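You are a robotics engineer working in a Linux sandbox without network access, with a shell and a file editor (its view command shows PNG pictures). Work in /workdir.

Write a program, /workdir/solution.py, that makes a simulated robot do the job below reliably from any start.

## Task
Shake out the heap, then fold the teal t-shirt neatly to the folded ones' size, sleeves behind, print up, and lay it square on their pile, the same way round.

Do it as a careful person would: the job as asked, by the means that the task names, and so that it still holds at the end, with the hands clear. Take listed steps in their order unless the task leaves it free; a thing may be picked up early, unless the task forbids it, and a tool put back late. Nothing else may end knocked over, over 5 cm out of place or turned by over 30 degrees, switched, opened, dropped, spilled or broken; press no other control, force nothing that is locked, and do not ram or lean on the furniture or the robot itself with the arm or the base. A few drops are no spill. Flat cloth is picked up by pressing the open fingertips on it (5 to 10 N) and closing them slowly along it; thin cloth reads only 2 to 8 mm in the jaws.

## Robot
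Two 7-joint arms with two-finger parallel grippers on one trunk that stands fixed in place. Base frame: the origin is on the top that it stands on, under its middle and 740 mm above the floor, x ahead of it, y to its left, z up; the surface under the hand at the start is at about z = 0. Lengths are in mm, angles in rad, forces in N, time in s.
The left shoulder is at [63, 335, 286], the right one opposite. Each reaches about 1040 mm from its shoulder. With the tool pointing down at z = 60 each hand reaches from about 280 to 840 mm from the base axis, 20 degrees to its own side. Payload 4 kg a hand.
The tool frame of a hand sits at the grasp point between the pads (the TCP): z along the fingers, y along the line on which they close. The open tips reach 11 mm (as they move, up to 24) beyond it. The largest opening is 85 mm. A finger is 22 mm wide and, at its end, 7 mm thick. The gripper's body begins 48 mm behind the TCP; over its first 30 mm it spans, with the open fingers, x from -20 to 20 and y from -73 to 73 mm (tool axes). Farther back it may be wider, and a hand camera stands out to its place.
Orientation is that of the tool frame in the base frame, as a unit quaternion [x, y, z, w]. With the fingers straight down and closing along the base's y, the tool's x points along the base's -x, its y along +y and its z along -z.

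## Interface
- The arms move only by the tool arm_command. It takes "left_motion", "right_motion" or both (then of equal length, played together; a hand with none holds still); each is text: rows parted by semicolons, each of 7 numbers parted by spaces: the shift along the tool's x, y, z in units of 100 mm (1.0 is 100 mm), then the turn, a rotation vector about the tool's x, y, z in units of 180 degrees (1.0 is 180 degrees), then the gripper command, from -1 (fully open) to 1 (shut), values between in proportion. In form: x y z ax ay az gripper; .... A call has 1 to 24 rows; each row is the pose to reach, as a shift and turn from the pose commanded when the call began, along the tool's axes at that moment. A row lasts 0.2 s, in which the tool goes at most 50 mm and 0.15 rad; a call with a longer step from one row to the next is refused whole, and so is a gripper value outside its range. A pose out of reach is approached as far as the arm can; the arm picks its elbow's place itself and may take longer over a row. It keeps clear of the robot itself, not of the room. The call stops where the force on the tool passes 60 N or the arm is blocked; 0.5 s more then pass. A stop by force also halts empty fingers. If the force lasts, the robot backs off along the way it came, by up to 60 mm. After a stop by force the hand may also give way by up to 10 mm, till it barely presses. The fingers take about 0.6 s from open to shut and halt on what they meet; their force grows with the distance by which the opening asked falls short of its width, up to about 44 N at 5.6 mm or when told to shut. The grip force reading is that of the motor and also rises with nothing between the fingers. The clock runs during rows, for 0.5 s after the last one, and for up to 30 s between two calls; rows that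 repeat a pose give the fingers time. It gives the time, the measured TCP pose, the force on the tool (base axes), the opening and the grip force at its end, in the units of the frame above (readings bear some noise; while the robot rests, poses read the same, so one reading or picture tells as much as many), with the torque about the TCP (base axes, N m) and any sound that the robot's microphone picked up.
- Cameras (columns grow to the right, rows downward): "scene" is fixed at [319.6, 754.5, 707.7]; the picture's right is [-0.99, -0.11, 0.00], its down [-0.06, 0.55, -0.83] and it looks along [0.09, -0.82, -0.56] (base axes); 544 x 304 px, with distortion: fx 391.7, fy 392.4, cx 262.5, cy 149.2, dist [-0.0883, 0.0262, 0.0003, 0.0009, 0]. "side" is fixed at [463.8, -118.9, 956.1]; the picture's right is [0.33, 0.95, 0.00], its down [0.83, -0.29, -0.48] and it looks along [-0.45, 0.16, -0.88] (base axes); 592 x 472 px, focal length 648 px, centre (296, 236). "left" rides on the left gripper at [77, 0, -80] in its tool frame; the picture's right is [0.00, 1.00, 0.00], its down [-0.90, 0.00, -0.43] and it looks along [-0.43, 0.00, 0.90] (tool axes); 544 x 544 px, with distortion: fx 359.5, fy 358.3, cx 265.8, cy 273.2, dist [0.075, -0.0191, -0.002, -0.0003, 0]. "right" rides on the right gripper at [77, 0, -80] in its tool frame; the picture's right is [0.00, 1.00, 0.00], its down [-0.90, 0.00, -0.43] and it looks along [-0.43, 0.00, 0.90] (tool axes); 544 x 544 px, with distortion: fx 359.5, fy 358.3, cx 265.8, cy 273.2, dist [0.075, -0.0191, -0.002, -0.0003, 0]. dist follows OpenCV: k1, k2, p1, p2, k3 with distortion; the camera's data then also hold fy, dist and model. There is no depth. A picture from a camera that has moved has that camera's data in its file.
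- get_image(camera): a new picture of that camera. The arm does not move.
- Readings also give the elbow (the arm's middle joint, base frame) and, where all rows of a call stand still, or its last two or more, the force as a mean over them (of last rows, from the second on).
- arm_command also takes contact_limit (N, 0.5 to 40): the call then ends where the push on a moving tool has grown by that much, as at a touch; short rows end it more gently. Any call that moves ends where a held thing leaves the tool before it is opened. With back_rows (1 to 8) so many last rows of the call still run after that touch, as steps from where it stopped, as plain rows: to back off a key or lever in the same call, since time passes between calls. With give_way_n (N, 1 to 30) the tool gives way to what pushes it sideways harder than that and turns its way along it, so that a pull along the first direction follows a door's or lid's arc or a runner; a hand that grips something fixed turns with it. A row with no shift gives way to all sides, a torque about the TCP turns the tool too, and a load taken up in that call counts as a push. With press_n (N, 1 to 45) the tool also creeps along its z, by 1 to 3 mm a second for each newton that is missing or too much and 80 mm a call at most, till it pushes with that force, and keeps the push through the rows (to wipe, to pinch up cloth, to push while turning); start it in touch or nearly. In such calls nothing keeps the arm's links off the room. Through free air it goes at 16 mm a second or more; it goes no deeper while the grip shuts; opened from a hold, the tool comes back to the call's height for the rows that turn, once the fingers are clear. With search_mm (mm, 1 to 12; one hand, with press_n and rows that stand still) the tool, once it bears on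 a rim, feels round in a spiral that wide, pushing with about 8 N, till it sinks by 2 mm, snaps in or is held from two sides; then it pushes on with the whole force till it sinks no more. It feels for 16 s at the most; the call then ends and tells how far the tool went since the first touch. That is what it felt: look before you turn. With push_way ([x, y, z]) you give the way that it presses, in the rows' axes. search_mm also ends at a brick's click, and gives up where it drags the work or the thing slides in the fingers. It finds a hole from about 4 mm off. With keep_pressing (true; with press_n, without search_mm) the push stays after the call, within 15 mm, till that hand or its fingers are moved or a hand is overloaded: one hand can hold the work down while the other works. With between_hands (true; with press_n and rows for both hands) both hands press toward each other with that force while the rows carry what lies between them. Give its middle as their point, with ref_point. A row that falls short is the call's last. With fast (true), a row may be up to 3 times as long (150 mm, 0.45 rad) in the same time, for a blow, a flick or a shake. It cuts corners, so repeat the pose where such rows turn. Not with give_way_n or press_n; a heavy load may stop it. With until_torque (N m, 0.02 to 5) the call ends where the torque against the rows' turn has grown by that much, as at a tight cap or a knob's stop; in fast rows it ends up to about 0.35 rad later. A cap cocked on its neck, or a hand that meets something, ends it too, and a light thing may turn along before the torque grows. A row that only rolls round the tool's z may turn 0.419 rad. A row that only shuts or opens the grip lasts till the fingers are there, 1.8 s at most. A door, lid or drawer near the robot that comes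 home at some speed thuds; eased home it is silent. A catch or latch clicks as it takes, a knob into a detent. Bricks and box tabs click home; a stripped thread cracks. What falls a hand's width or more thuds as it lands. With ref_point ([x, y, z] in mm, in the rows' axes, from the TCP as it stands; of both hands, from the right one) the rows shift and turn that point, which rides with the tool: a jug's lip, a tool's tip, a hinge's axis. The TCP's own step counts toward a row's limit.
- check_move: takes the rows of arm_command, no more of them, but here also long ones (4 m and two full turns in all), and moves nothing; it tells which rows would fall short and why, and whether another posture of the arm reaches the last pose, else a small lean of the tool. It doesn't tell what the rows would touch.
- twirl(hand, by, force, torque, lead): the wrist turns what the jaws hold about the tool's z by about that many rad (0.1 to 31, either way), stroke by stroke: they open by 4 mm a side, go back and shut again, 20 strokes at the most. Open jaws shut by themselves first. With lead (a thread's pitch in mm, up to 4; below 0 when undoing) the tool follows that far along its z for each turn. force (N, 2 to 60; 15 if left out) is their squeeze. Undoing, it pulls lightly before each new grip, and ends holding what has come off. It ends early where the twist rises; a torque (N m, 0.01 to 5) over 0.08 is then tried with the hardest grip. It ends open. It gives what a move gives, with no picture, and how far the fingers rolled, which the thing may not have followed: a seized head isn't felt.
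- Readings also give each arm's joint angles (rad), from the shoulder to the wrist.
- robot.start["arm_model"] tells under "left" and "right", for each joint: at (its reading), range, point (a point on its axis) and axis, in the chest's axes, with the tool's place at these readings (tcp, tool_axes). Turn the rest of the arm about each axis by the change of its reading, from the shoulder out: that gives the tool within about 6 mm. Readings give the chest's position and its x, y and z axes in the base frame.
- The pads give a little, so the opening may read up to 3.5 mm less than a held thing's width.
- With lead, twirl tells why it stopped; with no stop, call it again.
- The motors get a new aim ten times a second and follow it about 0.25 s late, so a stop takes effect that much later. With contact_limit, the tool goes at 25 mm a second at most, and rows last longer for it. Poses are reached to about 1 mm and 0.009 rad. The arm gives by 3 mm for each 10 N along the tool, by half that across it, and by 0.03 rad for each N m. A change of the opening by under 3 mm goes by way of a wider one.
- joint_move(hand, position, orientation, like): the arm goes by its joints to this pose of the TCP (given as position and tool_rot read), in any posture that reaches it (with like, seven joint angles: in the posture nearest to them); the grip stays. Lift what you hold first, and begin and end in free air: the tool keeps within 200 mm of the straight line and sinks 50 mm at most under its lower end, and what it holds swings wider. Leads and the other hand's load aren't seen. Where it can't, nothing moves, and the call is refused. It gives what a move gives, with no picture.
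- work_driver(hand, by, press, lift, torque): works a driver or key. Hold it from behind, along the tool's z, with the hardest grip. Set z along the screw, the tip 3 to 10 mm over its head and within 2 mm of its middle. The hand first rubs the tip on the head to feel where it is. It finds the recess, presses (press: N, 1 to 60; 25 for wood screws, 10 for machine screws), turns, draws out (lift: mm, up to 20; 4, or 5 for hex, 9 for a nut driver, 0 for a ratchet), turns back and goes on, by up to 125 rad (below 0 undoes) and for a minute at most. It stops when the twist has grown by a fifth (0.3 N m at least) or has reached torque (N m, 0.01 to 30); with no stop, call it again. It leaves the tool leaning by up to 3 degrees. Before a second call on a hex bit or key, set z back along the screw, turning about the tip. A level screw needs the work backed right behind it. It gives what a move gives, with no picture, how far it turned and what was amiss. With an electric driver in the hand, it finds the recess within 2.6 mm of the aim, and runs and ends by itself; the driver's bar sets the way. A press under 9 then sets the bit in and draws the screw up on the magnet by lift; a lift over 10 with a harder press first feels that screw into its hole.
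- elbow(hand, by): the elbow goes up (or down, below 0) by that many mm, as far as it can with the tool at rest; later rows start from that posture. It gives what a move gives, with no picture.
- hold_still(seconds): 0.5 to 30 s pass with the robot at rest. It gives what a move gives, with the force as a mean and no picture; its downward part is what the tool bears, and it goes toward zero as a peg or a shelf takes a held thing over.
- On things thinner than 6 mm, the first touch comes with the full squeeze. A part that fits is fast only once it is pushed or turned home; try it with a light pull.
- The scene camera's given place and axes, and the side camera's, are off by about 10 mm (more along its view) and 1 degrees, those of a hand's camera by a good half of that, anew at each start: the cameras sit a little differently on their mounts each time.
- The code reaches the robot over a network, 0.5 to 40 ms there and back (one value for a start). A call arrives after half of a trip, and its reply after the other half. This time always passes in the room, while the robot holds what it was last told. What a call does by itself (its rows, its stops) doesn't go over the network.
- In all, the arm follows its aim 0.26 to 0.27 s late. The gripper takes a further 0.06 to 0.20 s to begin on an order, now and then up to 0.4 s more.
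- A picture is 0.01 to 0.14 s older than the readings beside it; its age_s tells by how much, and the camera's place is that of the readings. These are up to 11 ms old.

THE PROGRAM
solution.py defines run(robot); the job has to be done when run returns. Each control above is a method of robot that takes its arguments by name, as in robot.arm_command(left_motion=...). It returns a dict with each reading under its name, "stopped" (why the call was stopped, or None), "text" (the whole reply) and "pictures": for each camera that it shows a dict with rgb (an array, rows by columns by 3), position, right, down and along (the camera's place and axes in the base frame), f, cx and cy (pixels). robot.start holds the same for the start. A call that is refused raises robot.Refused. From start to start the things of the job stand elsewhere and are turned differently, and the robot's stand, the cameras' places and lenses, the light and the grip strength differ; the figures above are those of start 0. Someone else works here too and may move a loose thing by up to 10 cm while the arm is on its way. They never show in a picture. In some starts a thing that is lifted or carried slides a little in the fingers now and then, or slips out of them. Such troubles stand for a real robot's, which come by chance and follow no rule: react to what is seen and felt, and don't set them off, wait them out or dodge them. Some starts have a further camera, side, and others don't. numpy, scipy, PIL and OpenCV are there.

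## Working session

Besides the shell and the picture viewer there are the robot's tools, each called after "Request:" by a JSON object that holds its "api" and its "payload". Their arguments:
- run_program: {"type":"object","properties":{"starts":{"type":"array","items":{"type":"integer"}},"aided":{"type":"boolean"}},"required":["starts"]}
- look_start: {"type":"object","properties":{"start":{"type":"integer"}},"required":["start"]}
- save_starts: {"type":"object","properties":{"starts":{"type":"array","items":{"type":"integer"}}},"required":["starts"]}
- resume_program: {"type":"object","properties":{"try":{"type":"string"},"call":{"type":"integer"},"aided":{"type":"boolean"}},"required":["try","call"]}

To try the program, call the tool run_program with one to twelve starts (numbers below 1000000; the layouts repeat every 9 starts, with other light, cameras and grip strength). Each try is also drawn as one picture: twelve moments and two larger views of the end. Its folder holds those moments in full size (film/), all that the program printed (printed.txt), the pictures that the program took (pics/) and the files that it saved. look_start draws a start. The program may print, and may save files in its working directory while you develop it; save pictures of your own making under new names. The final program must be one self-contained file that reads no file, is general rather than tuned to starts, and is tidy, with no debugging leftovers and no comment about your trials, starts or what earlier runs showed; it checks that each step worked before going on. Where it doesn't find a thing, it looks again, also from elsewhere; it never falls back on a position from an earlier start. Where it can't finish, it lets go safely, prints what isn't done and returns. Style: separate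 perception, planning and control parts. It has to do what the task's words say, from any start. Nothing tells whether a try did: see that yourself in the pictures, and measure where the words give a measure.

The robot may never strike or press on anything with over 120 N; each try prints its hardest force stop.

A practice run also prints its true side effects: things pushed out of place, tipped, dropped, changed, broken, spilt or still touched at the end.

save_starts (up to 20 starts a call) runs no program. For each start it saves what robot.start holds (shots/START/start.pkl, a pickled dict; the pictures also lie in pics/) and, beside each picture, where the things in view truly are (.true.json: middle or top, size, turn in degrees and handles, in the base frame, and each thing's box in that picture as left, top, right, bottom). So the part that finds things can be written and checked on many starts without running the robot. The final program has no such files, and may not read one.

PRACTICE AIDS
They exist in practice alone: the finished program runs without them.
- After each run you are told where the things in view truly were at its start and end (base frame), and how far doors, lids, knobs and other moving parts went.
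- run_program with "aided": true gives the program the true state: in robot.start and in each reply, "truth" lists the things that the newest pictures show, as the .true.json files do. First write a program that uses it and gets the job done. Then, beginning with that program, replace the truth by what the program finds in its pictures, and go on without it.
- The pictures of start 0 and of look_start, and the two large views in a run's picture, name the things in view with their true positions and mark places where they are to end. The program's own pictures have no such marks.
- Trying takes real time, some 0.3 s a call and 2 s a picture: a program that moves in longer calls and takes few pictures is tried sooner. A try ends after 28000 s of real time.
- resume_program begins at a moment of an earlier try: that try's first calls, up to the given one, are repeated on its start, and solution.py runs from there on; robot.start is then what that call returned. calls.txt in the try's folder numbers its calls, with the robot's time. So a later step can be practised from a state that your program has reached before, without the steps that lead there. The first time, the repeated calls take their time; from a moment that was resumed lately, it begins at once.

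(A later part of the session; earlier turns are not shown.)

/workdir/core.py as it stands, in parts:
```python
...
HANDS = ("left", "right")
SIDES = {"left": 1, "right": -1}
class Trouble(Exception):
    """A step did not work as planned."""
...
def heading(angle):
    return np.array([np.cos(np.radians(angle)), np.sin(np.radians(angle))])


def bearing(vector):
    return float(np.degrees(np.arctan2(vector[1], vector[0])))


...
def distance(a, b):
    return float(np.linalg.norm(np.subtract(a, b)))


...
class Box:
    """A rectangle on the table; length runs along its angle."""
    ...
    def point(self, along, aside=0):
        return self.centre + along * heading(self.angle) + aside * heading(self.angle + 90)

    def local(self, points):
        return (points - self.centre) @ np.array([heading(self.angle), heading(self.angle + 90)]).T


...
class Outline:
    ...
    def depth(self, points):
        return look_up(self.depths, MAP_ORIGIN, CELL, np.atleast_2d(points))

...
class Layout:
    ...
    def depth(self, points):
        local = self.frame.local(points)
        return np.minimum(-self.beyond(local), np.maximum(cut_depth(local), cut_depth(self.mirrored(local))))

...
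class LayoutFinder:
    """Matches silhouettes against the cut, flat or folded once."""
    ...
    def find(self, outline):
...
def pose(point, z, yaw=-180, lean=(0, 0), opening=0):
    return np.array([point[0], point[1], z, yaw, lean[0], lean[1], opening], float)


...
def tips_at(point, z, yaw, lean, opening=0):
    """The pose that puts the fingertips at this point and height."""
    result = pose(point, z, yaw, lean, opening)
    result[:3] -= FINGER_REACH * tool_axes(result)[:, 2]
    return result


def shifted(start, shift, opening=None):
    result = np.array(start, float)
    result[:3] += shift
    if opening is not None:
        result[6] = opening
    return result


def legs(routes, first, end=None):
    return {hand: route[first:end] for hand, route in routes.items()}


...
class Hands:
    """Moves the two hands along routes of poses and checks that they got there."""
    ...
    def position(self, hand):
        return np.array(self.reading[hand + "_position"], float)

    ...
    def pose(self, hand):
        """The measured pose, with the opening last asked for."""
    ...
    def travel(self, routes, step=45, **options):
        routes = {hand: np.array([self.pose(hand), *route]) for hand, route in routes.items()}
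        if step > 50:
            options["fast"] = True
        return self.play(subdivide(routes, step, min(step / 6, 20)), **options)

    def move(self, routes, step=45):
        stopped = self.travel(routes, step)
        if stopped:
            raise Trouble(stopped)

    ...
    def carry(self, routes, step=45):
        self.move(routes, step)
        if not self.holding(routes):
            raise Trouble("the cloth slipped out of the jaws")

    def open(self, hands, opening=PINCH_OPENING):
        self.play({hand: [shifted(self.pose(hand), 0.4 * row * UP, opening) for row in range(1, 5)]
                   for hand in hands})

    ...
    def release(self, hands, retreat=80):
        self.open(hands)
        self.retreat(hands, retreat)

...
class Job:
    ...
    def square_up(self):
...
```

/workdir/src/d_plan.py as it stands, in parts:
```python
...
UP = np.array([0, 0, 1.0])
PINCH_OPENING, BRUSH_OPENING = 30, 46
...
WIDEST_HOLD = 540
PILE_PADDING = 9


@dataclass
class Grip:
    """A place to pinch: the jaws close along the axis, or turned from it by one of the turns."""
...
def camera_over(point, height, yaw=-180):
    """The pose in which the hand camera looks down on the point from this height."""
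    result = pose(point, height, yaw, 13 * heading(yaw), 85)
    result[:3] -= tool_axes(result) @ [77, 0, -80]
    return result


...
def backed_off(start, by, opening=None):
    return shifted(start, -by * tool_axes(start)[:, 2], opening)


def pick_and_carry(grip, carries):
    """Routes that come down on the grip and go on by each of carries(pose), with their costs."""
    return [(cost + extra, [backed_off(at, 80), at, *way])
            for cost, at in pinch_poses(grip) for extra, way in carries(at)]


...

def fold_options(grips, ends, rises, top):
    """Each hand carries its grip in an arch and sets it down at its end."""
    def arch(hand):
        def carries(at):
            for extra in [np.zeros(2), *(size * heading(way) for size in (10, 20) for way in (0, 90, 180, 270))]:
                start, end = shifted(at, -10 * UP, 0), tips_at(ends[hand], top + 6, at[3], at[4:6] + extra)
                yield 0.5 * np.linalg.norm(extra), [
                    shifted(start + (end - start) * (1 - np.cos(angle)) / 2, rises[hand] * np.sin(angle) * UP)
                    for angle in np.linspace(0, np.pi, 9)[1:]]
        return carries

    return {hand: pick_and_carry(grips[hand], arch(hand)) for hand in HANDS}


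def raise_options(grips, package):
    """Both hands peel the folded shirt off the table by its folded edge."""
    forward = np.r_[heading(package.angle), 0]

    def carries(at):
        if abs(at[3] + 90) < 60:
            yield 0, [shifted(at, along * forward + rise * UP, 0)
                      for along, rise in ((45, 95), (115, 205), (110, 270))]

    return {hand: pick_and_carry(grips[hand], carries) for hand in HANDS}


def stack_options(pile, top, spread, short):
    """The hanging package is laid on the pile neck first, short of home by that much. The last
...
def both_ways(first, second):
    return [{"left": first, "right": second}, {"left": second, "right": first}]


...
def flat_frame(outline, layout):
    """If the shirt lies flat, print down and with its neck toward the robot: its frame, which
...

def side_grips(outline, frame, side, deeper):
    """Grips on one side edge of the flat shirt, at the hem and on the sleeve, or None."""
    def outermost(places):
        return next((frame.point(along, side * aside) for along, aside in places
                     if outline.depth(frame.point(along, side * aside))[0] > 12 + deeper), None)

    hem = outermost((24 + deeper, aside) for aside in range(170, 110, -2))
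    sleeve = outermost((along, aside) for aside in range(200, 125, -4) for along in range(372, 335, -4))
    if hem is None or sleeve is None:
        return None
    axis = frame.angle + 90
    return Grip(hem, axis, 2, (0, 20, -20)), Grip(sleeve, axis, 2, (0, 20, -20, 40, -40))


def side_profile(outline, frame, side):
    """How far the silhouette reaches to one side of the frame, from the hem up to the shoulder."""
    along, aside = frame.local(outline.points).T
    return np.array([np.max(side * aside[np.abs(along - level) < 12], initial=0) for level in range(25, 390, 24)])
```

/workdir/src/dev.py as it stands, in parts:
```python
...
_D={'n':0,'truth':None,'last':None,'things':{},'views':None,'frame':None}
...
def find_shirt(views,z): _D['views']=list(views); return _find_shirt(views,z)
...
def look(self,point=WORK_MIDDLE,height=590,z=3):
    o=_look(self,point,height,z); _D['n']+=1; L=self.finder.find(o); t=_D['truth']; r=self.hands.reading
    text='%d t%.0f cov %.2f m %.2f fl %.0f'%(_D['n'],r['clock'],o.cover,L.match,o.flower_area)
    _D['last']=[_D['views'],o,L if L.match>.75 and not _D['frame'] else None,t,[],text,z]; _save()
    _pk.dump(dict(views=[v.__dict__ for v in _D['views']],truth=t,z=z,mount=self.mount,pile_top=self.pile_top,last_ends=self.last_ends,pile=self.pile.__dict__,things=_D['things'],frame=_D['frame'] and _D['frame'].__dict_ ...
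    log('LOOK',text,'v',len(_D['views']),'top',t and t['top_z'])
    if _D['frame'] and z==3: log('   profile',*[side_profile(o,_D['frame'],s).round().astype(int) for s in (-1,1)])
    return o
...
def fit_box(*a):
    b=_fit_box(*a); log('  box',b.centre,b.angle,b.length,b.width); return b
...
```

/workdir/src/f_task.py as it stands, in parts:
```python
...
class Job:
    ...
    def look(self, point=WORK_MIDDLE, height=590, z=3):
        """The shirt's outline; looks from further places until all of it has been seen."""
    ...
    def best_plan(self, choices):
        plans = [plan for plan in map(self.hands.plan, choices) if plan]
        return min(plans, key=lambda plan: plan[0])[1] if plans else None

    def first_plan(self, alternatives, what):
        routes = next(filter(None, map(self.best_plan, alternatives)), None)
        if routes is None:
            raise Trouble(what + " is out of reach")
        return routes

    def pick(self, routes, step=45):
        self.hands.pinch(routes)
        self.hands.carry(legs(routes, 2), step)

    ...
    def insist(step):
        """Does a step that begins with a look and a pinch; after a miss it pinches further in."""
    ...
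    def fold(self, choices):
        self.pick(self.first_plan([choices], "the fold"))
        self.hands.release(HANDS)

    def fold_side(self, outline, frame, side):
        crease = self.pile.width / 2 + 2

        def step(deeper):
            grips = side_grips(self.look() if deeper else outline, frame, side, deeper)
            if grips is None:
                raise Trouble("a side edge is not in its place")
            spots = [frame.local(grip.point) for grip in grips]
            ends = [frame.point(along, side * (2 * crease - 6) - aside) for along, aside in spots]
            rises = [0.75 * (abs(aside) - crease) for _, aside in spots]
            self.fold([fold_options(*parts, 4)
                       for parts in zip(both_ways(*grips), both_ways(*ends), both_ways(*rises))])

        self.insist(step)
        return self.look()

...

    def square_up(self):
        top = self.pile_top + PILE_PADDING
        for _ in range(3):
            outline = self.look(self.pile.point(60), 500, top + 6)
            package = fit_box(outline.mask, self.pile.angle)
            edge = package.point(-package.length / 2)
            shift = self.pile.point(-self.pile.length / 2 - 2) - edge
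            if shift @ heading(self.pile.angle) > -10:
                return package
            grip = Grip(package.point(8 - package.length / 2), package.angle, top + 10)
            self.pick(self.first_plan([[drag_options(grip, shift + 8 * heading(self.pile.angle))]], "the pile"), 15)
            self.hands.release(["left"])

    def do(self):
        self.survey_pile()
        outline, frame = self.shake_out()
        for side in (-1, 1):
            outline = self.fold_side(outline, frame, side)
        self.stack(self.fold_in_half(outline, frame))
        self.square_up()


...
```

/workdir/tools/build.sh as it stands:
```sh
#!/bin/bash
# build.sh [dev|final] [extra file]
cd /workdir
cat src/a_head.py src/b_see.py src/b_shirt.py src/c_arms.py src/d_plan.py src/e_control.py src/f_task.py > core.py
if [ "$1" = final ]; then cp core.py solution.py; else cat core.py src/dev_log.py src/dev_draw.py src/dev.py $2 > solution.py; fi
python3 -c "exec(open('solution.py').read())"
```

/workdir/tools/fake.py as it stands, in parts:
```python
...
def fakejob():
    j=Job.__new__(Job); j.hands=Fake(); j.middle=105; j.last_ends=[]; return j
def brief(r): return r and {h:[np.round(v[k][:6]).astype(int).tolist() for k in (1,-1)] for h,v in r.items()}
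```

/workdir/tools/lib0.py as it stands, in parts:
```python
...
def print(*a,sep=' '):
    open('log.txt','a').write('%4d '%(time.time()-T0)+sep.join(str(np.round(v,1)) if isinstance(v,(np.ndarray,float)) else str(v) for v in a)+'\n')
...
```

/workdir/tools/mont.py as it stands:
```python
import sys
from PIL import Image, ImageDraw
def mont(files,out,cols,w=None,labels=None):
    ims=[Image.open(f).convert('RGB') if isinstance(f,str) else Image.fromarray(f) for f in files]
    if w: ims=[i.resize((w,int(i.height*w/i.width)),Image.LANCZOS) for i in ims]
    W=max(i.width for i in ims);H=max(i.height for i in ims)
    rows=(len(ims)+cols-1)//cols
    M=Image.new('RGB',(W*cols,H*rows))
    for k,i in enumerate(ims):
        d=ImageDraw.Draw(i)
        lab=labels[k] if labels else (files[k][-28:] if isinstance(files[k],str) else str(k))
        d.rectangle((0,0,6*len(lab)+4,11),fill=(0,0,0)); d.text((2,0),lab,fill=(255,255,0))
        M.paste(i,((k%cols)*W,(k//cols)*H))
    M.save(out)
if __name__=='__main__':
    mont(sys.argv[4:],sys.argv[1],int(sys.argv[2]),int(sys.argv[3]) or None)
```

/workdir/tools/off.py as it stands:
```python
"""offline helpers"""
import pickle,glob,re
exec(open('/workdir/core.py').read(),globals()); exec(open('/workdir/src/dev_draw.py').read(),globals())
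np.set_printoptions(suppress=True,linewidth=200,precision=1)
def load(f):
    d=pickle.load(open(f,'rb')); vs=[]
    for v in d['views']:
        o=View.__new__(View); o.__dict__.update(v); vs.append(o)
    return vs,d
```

View /workdir/view/b.png

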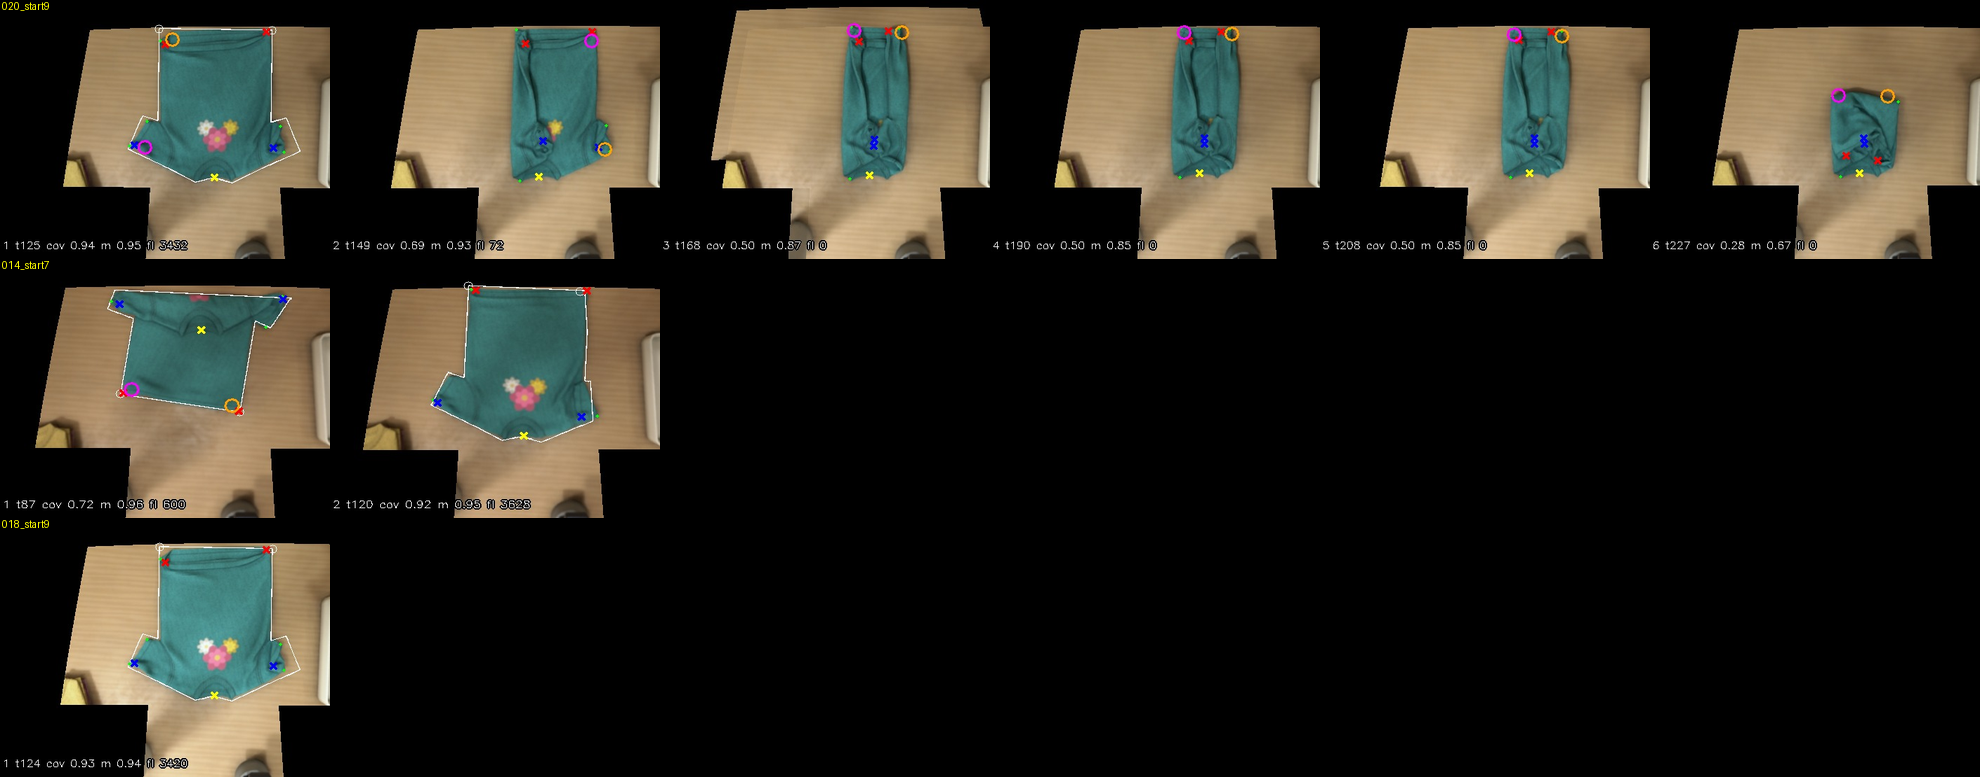

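View /workdir/view/a.png

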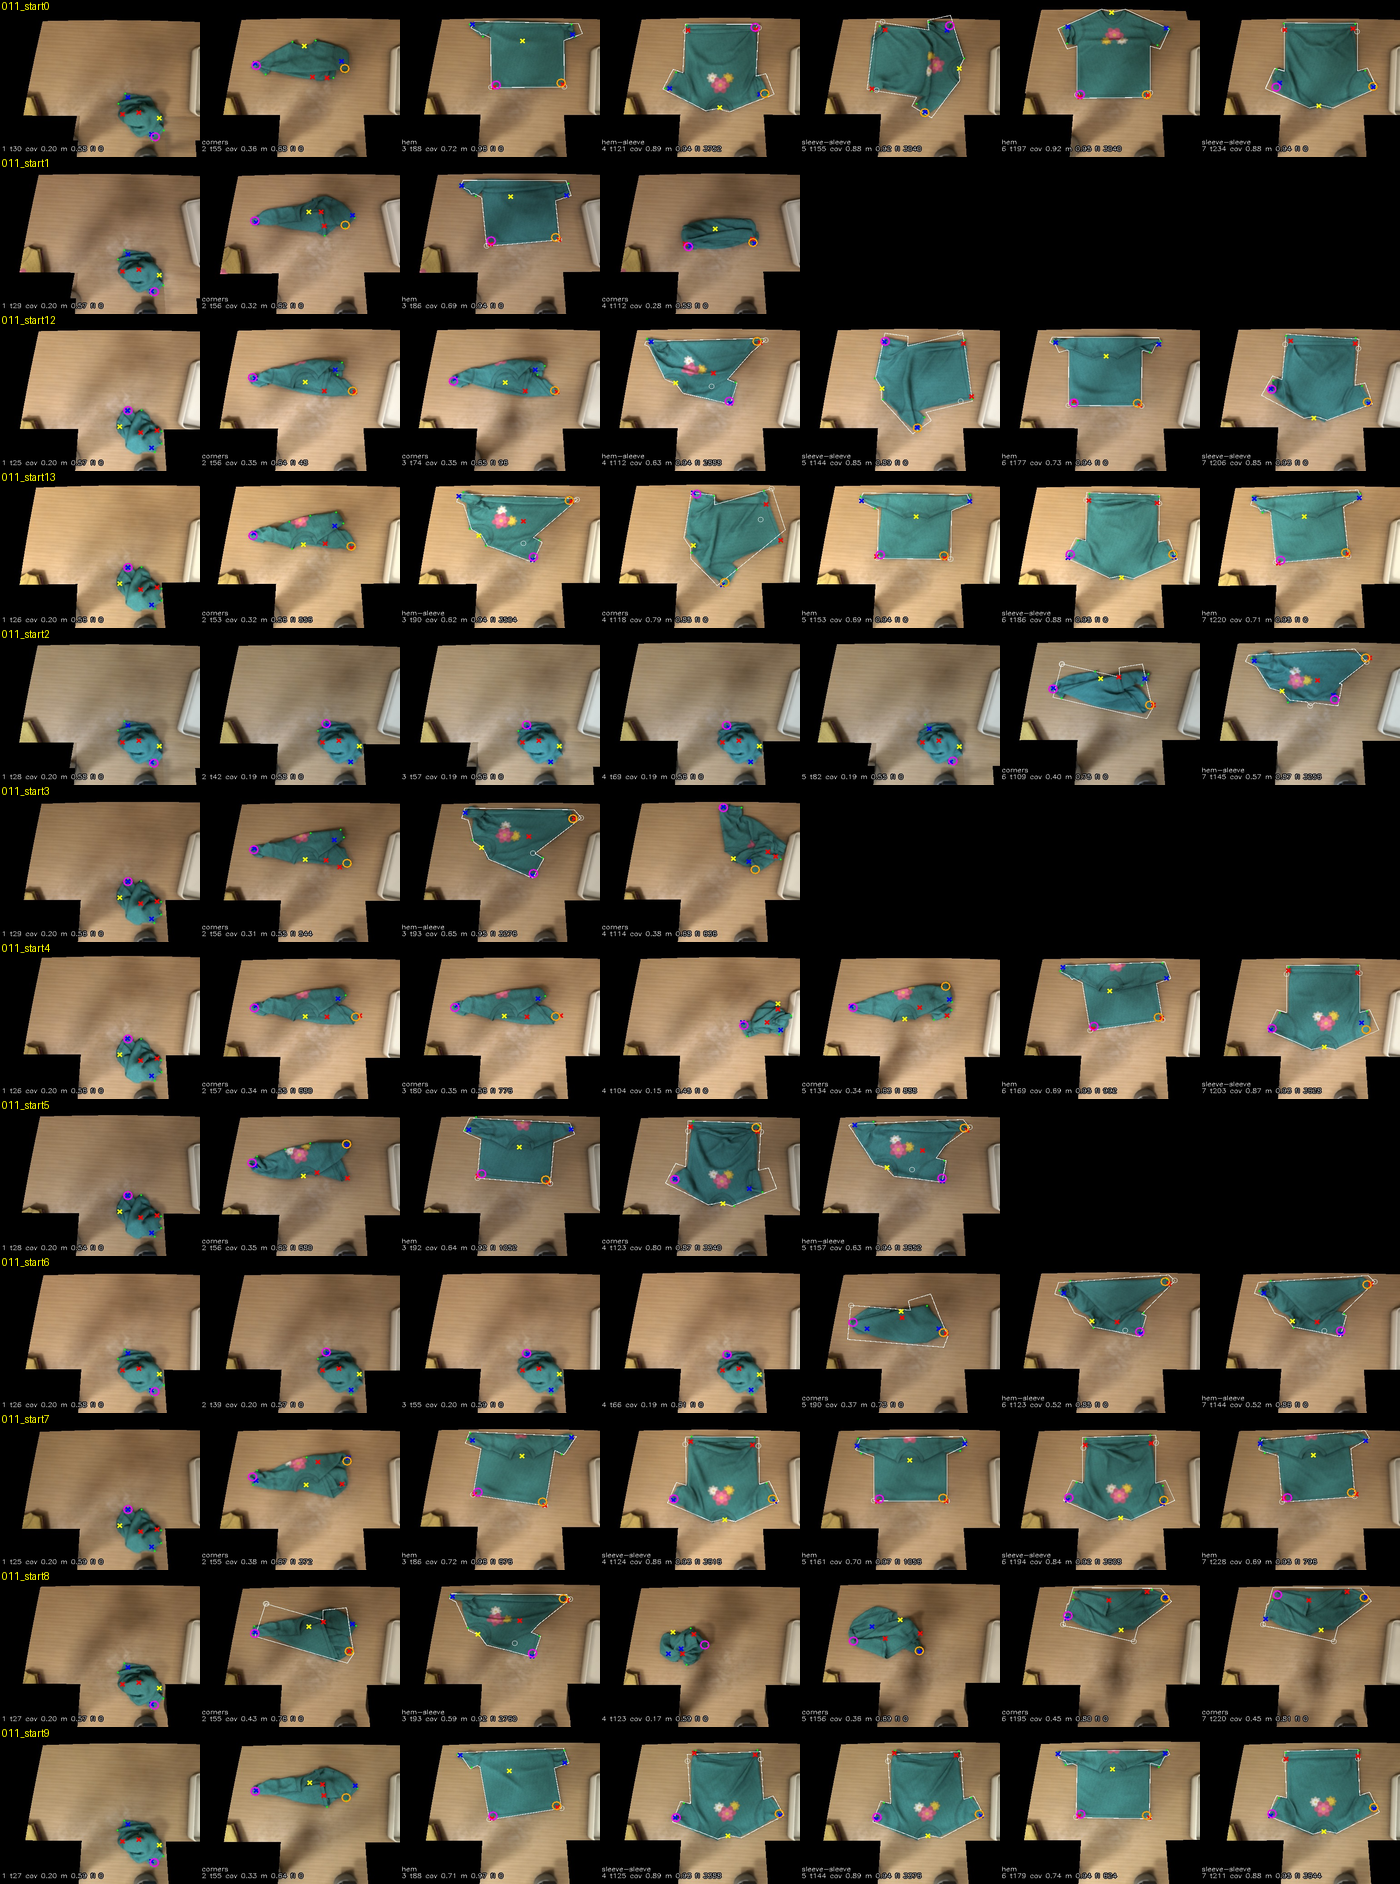

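```bash
cd /workdir && cp -r src old/src_v2 && python3 - <<'E'
import re
p='src/d_plan.py'; s=open(p).read()
a=s.index('def fold_options'); b=s.index('def raise_options')
s=s[:a]+'''def fold_options(grips, ends, rises, top):
    """Each hand carries its grip in an arch and sets it down at its end. It turns along with the
    cloth as far as it can, so that the edge in its jaws falls forward and lies flat."""
    def arch(hand):
        ahead = bearing(ends[hand] - grips[hand].point)

        def carries(at):
            for forward, aside in itertools.product((36, 24, 12, 0, -18), (0, 15, -15)):
                lean = forward * heading(ahead) + aside * heading(ahead + 90)
                start = shifted(at, -10 * UP, 0)
                end = tips_at(ends[hand], top + 6 + 0.3 * abs(forward), at[3], lean)
                yield 0.8 * (36 - forward) + 0.4 * abs(aside), [
                    shifted(start + (end - start) * (1 - np.cos(angle)) / 2, rises[hand] * np.sin(angle) * UP)
                    for angle in np.linspace(0, np.pi, 9)[1:]]
        return carries

    return {hand: pick_and_carry(grips[hand], arch(hand)) for hand in HANDS}


'''+s[b:]
a=s.index('def side_grips'); b=s.index('def side_profile')
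s=s[:a]+'''def edge_grip(outline, near, inward, inset, top, turns=(0,)):
    """A grip across the silhouette's edge where that passes this point."""
    probes = near + np.arange(-45, 46)[:, None] * heading(inward)
    inside = np.min([outline.depth(probes + aside * heading(inward + 90)) for aside in (-6, 6)], 0) > 0
    if inside[0] or not inside.any():
        raise Trouble("an edge of the shirt is not in its place")
    return Grip(probes[inside.argmax()] + inset * heading(inward), inward, top, turns)


def side_grips(outline, frame, side, deeper):
    """Grips on one side edge of the flat shirt: at the hem and far out on the sleeve."""
    inward = frame.angle - 90 * side
    hem = edge_grip(outline, frame.point(22 + deeper, side * frame.width / 2), inward, 16 + deeper, 2, (0, 20, -20))
    along, aside = frame.local(outline.points).T
    fit = (outline.depth(outline.points) > 14 + deeper) & (along > 320) & (along < 380)
    score = np.where(fit, side * aside + 0.3 * along, -np.inf)
    return hem, Grip(outline.points[score.argmax()], inward, 4, (0, 20, -20, 40, -40))


def end_grips(outline, box, inset, top):
    """Grips side by side on the end of a folded shirt that is away from the neck."""
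    return {hand: edge_grip(outline, box.point(-box.length / 2, -side * END_SPREAD / 2), box.angle, inset, top)
            for hand, side in SIDES.items()}


'''+s[b:]
s=s.replace("PILE_PADDING = 9\n","PILE_PADDING = 9\nEND_SPREAD = 128\nPINCH_PULL = 12\n")
open(p,'w').write(s)
p='src/f_task.py'; s=open(p).read()
a=s.index('    def fold_side'); b=s.index('    def square_up')
s=s[:a]+'''    def fold_side(self, outline, frame, side, creases):
        """creases: how far from the frame's middle the fold is to run, at the hem and at the sleeve."""
        def step(deeper):
            grips = side_grips(self.look() if deeper else outline, frame, side, deeper)
            spots = [frame.local(grip.point) for grip in grips]
            ends = [frame.point(along, 2 * side * crease - aside) for (along, aside), crease in zip(spots, creases)]
            rises = [0.37 * distance(grip.point, end) for grip, end in zip(grips, ends)]
            self.fold([fold_options(*parts, 4)
                       for parts in zip(both_ways(*grips), both_ways(*ends), both_ways(*rises))])

        self.insist(step)
        return self.look(z=8)

    def fold_sides(self, outline, frame):
        width = self.pile.width + 4
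        outline = self.fold_side(outline, frame, -1, np.full(2, width / 2 + PINCH_PULL))
        first = side_profile(outline, frame, -1)[[1, -3]]
        return self.fold_side(outline, frame, 1, width - first + PINCH_PULL)

    def fold_in_half(self, outline, frame):
        def step(deeper):
            seen = self.look(z=8) if deeper else outline
            strip = fit_box(seen.mask, frame.angle)
            crease = strip.length / 2 - PINCH_PULL - self.pile.length - 3
            grips = end_grips(seen, strip, 17 + deeper, 6)
            spots = {hand: strip.local(grip.point) for hand, grip in grips.items()}
            ends = {hand: strip.point(2 * crease - along - 5, aside) for hand, (along, aside) in spots.items()}
            self.fold([fold_options(grips, ends, dict.fromkeys(HANDS, 150), 16)])

        self.insist(step)
        return self.look(z=15)

    def stack(self, outline, frame):
        def step(deeper):
            seen = self.look(z=15) if deeper else outline
            package = fit_box(seen.mask, frame.angle)
            grips = end_grips(seen, package, 17 + deeper, 14)
            self.pick(self.first_plan([[raise_options(grips, package)]], "the folded shirt"), 35)

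        self.insist(step)
        top = self.pile_top + PILE_PADDING
        lay = self.first_plan(([stack_options(self.pile, top, END_SPREAD, short)] for short in range(0, 140, 15)),
                              "the pile")
        self.hands.carry(legs(lay, 0, 1), 35)
        self.hands.travel(legs(lay, 1, -2), 25)
        self.hands.release(HANDS, 50)
        self.hands.move(legs(lay, -1))

'''+s[b:]
s=s.replace('''        for side in (-1, 1):
            outline = self.fold_side(outline, frame, side)
        self.stack(self.fold_in_half(outline, frame))
''','''        self.stack(self.fold_in_half(self.fold_sides(outline, frame), frame), frame)
''')
s=s.replace("grip = Grip(package.point(8 - package.length / 2), package.angle, top + 10)","grip = edge_grip(outline, edge, package.angle, 17, top + 10)")
open(p,'w').write(s)
s=open('src/dev.py').read().replace("if _D['frame'] and z==3:","if _D['frame'] and z<10:"); open('src/dev.py','w').write(s)
E
tools/build.sh dev; cat > /tmp/t4.py <<'E'
exec(open('/workdir/tools/off.py').read()); exec(open('/workdir/tools/fake.py').read())
vs,d=load('/workdir/runs/014_start7/s02.pkl'); o,_=find_shirt(vs,3); L=LayoutFinder().find(o); o.flower=None
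f=flat_frame(o,L); print(f, f.local(o.points).max(0))
j=fakejob(); j.pile=Box(**d['pile']); j.pile_top=33; j.look=lambda **k:o
def fold(ch):
    t=time.process_time(); r=j.first_plan([ch],'f'); print(brief(r),round(time.process_time()-t,1))
j.fold=fold
j.fold_side(o,f,-1,[103,103]); j.fold_side(o,f,1,[91,91])
vs,d=load('/workdir/runs/020_start9/s03.pkl'); o,_=find_shirt(vs,8); j.fold_in_half(o,f)
vs,d=load('/workdir/runs/020_start9/s06.pkl'); o,_=find_shirt(vs,15)
p=fit_box(o.mask,f.angle); g=end_grips(o,p,17,14); r=j.first_plan([[raise_options(g,p)]],'p'); print(brief(r)); j.hands.move(r)
for pile in (j.pile,Box(np.array([117,530.]),7,218,178),Box(np.array([203,541.]),27,218,178)):
  for short in range(0,140,15):
    t=time.process_time(); r=j.best_plan([stack_options(pile,42,128,short)])
    if r: print(pile.centre,short,{h:v[[0,3],:6].round().tolist() for h,v in r.items()},time.process_time()-t); break
vs,d=load('/workdir/runs/018_start9/s01.pkl'); o,_=find_shirt(vs,3); L=LayoutFinder().find(o); o.flower=None
f=flat_frame(o,L); print(f, f.local(o.points).max(0))
E
python3 /tmp/t4.py
```

```text
Box(centre=array([653.6, 106.5]), angle=np.float64(175.96979994378793), length=0, width=np.float64(311.9740494099126)) [433.3 205.6]
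{'left': [[338, 346, 38, -184, 0, 0], [321, 105, 40, -184, -3, -36]], 'right': [[631, 249, 34, -184, -26, 2], [629, 159, 39, -184, -17, -35]]} 1.4
{'left': [[618, -28, 36, -184, -10, 1], [624, 77, 39, -184, -12, 37]], 'right': [[296, -58, 38, -184, 0, 0], [311, 152, 40, -184, 3, 36]]} 0.9
{'left': [[642, 163, 40, -92, 0, 0], [300, 174, 46, -92, 0, 0]], 'right': [[623, 36, 40, -272, 0, 0], [297, 41, 51, -272, -36, -14]]} 0.4
{'left': [[452, 180, 47, -91, 0, 18], [342, 181, 317, -91, 0, 18]], 'right': [[438, 44, 48, -91, 0, 0], [328, 46, 318, -91, 0, 0]]}
[159.3 524.2] 0 {'left': [[265.0, 604.0, 301.0, -82.0, 0.0, 0.0], [67.0, 575.0, 88.0, -82.0, -0.0, 0.0]], 'right': [[279.0, 463.0, 295.0, -82.0, -10.0, -39.0], [96.0, 443.0, 85.0, -82.0, 26.0, -15.0]]} 0.17878749900000024
[117. 530.] 0 {'left': [[224.0, 608.0, 301.0, -83.0, 0.0, 0.0], [26.0, 583.0, 88.0, -83.0, -0.0, 0.0]], 'right': [[236.0, 466.0, 295.0, -83.0, -10.0, -39.0], [52.0, 450.0, 85.0, -83.0, 26.0, -15.0]]} 0.19959960699999968
[203. 541.] 0 {'left': [[277.0, 651.0, 301.0, -63.0, 0.0, 0.0], [99.0, 560.0, 88.0, -63.0, -0.0, 0.0]], 'right': [[331.0, 519.0, 293.0, -63.0, -12.0, -46.0], [162.0, 438.0, 86.0, -63.0, 11.0, -19.0]]} 0.1095662630000005
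Box(centre=array([654.6, 102. ]), angle=np.float64(179.0523334316097), length=0, width=np.float64(315.36819152909663)) [437.5 197.7]
```

```bash
cd /workdir && cat > exp/fold3.py <<'E'
def exp(job,robot,var):
    H=job.hands
    o=job.look(); L=job.finder.find(o); o.flower=None
    frame=flat_frame(o,L)
    if not frame: return
    _rel=Hands.release
    def rel(s,*a): robot.get_image(camera='scene'); _rel(s,*a)
    Hands.release=rel
    job.stack(job.fold_in_half(job.fold_sides(o,frame),frame),frame); job.square_up()
E
python3 tools/res.py exp/fold3.py 014_start7:51
```

```text
[(120.2, '0')]
```

Request:
{"api": "resume_program", "payload": {"try": "014_start7", "call": 51, "aided": true}}

```text
start 7: the program ran to its end; ended at 172 s after 21 calls; force stops 0; side effects: none; picture: runs/022_start7/film.png
truly, at the start (base frame, mm): teal t-shirt middle [186.0, 28.0, 32.0], its own corners (two of the hem, then the upper outer ends) [[190.0, -51.0, 1.0], [181.0, 21.0, 1.0], [284.0, 77.0, 1.0], [109.0, -27.0, 1.0]], the middle of its top edge [208.0, 112.0, 5.0], 20% lying open; shirt basket middle [374.0, -313.0, 25.0], turned -177.0 degrees; folded yellow t-shirt middle [159.0, 522.0, 31.0], turned -83.0 degrees
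truly, at the end (base frame, mm): teal t-shirt middle [433.0, 119.0, 8.0], its own corners (two of the hem, then the upper outer ends) [[657.0, 26.0, 32.0], [650.0, 139.0, 19.0], [324.0, 106.0, 11.0], [304.0, 133.0, 14.0]], the middle of its top edge [241.0, 128.0, 2.0], 54% lying open; folded yellow t-shirt middle [159.0, 522.0, 31.0], turned -83.0 degrees; folded pink t-shirt middle [160.0, 530.0, 10.0], turned -86.0 degrees
```

```bash
cd /workdir; cut -c1-230 runs/022_start7/log.txt; ls runs/022_start7/pics; python3 tools/mont.py view/a.png 3 600 runs/022_start7/s*.jpg runs/022_start7/pics/*scene*.png
```

```text
 129 RESUME 120.2 0
 131 LOOK 1 t121 cov 0.92 m 0.93 fl 3624 v 1 top 24.0
 132   box [535.8, 114.8] 176.7 235.7 312.1
 132 FLAT [653.4, 106.3] 175.8 312.1
 201  pinch 13s ('l', [340, 344, 26, -184, 0, 0], 2.7, 6.1) ('r', [637, 250, 28, -184, -26, 2], 3.4, 5.9)
 220   open ('l', [321, 106, 40, -184, -3, -35], 2.7) ('r', [630, 156, 32, -184, -18, -35], 2.8)
 234   posture right [184.8, -283.9, 687.4] [171.9, -253.7, 681.1] 
 240 LOOK 2 t155 cov 0.70 m 0.93 fl 72 v 2 top 30.0
 240    profile [88, 92, 93, 95, 95, 97, 97, 98, 98, 97, 95, 94, 94, 94, 93, 89] [143, 143, 145, 146, 147, 148, 150, 149, 150, 159, 171, 183, 196, 201, 186, 144]
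 291  pinch 6s ('l', [622, -16, 28, -184, -10, 1], 2.5, 6.2) ('r', [308, -54, 28, -184, 0, 0], 3.2, 6.1)
 315   open ('l', [620, 47, 35, -184, -12, 37], 2.5) ('r', [318, 132, 36, -184, 3, 36], 3.2)
 339   play [] the right hand fell short | right hand out of reach, approached as far as the arm can: row 2 (row 2: joint 6 at its end (1 is at the shoulder); short by 28.0 mm and 0.0 rad)
 339 TROUBLE the right hand fell short
 339 TROUBLE the right hand fell short
 339 END 171.7 {'name': 'teal t-shirt', 'centre': [430.0, 99.0, 6.0], 'corners': [[252.0, 223.0, 7.0], [299.0, -73.0, 11.0], [657.0, -37.0, 11.0], [663.0, 188.0, 13.0]], 'top_z': 30.0, 'own_corners': [[657.0, -37.0, 11.0], [647.0,
070_left.json
070_left.png
073_left.json
073_left.png
080_scene.json
080_scene.png
086_left.json
086_left.png
088_left.json
088_left.png
094_scene.json
094_scene.png
```

View /workdir/view/a.png

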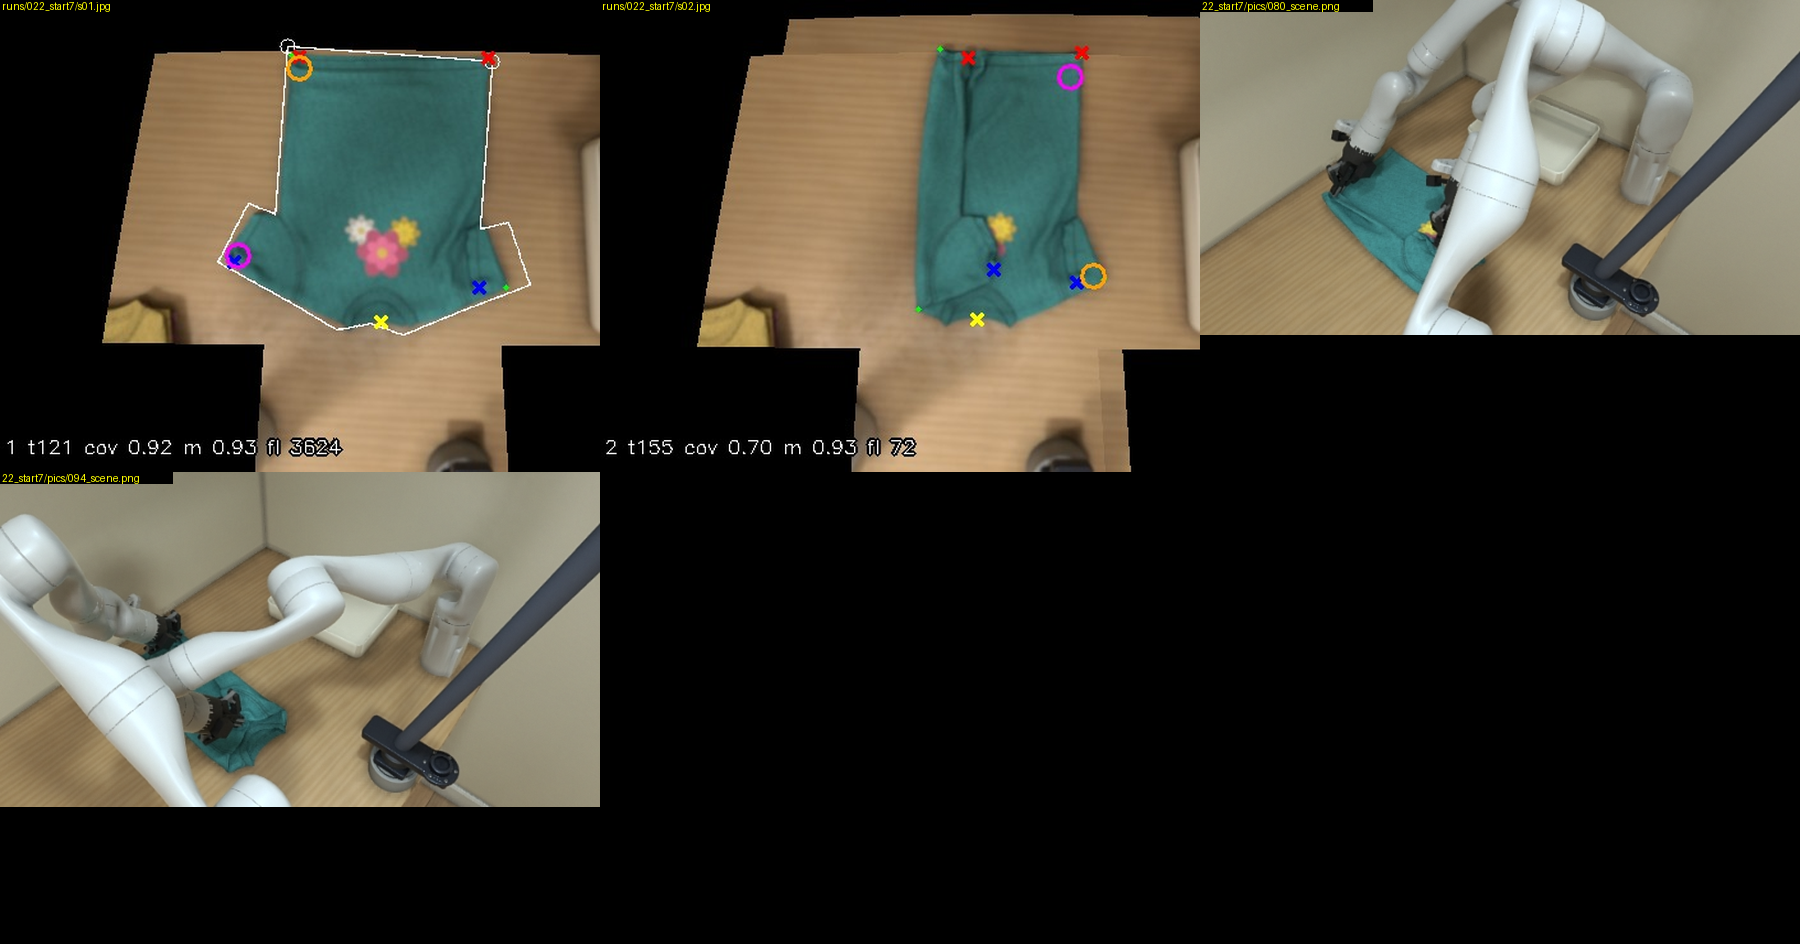

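```bash
cd /workdir && tail -8 runs/022_start7/calls.txt; python3 - <<'E'
p='src/d_plan.py'; s=open(p).read()
s=s.replace('''                yield 0.8 * (36 - forward) + 0.4 * abs(aside), [
                    shifted(start + (end - start) * (1 - np.cos(angle)) / 2, rises[hand] * np.sin(angle) * UP)
                    for angle in np.linspace(0, np.pi, 9)[1:]]
''','''                way = [shifted(start + (end - start) * (1 - np.cos(angle)) / 2, rises[hand] * np.sin(angle) * UP)
                       for angle in np.linspace(0, np.pi, 9)[1:]]
                yield 0.8 * (36 - forward) + 0.4 * abs(aside), [*way, backed_off(end, 60, PINCH_OPENING)]
''').replace('''    cloth as far as it can, so that the edge in its jaws falls forward and lies flat."""''','''    cloth as far as it can, so that the edge in its jaws falls forward and lies flat. The last
    waypoint takes the empty hand away."""''').replace("13 * heading(yaw), 85","15 * heading(yaw), 85")
open(p,'w').write(s)
p='src/f_task.py'; s=open(p).read()
s=s.replace('''        self.pick(self.first_plan([choices], "the fold"))
        self.hands.release(HANDS)
''','''        routes = self.first_plan([choices], "the fold")
        self.pick(legs(routes, 0, -1))
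        self.hands.open(HANDS)
        self.hands.move(legs(routes, -1))
''')
open(p,'w').write(s)
E
cat > exp/fold4.py <<'E'
def exp(job,robot,var):
    H=job.hands
    frame=_D['frame']=Box(np.array([653.4,106.3]),175.8,0,312)
    H.move({h:[shifted(H.pose(h),0,30)] for h in HANDS})
    H.move({h:[pose(H.position(h)+[0,0,0],120,-184,(-10,10),30)] for h in HANDS})
    o=job.look(z=8)
    _rel=Hands.open
    def rel(s,*a): robot.get_image(camera='scene'); _rel(s,*a)
    Hands.open=rel
    job.stack(job.fold_in_half(o,frame),frame); job.square_up()
E
python3 tools/res.py exp/fold4.py 022_start7:$(tail -1 runs/022_start7/calls.txt | cut -d' ' -f1)
```

```text
65 155.1 s get_image
66 158.9 s arm_command
67 160.7 s arm_command
68 166.6 s arm_command
69 168.9 s arm_command
70 169.0 s get_image
71 170.5 s arm_command
72 171.7 s arm_command
[(171.7, '0')]
```

Request:
{"api": "resume_program", "payload": {"try": "022_start7", "call": 72, "aided": true}}

```text
start 7: the program ran to its end; ended at 236 s after 26 calls; force stops 0; side effects: none; picture: runs/023_start7/film.png
truly, at the start (base frame, mm): teal t-shirt middle [186.0, 28.0, 32.0], its own corners (two of the hem, then the upper outer ends) [[190.0, -51.0, 1.0], [181.0, 21.0, 1.0], [284.0, 77.0, 1.0], [109.0, -27.0, 1.0]], the middle of its top edge [208.0, 112.0, 5.0], 20% lying open; shirt basket middle [374.0, -313.0, 25.0], turned -177.0 degrees; folded yellow t-shirt middle [159.0, 522.0, 31.0], turned -83.0 degrees
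truly, at the end (base frame, mm): teal t-shirt middle [169.0, 535.0, 49.0], its own corners (two of the hem, then the upper outer ends) [[212.0, 461.0, 43.0], [183.0, 625.0, 13.0], [232.0, 582.0, 46.0], [264.0, 439.0, 8.0]], the middle of its top edge [277.0, 597.0, 26.0], 38% lying open; shirt basket middle [374.0, -313.0, 25.0], turned -177.0 degrees; folded yellow t-shirt middle [159.0, 522.0, 31.0], turned -83.0 degrees; folded pink t-shirt middle [160.0, 530.0, 10.0], turned -86.0 degrees
```

```bash
cd /workdir; cut -c1-230 runs/023_start7/log.txt; python3 tools/mont.py view/a.png 3 600 runs/023_start7/s*.jpg runs/023_start7/pics/*scene*.png
```

```text
 204 RESUME 171.7 0
 213 LOOK 1 t177 cov 0.52 m 0.85 fl 0 v 1 top 38.0
 213    profile [86, 88, 90, 91, 93, 94, 95, 96, 96, 95, 94, 94, 94, 94, 92, 91] [94, 89, 91, 93, 93, 94, 94, 95, 94, 94, 94, 93, 94, 94, 96, 97]
 213   box [449.6, 121.4] 175.6 422.9 187.7
 279  pinch 9s ('l', [644, 172, 28, -94, 0, 0], 6.6, 6.9) ('r', [640, 44, 28, -274, 0, 0], 1.9, 6.8)
 316   open ('l', [311, 196, 44, -94, 0, 0], 2.3) ('r', [288, 71, 44, -275, -24, 2], 1.9)
 334   posture right [214.2, -334.2, 676.4] [171.8, -253.6, 685.4] 
 336 LOOK 2 t204 cov 0.27 m 0.65 fl 0 v 1 top 65.0
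 336   box [354.3, 123.7] 176.0 223.1 195.6
 402  pinch 10s ('l', [439, 186, 33, -94, 1, 18], 7.6, 7.1) ('r', [444, 56, 32, -94, 0, -1], 6.1, 6.7)
 458   open ('l', [66, 575, 89, -82, 0, 0], 4.2) ('r', [94, 442, 86, -82, 26, -15], 2.2)
 481 LOOK 3 t236 cov 0.35 m 0.69 fl 0 v 1 top 85.0
 481   box [168.5, 529.2] 11.4 229.4 239.0
 481 END 235.7 {'name': 'teal t-shirt', 'centre': [169.0, 535.0, 49.0], 'corners': [[48.0, 598.0, 61.0], [89.0, 421.0, 42.0], [289.0, 427.0, 31.0], [234.0, 678.0, 20.0]], 'top_z': 85.0, 'own_corners': [[212.0, 461.0, 43.0], [183.0
```

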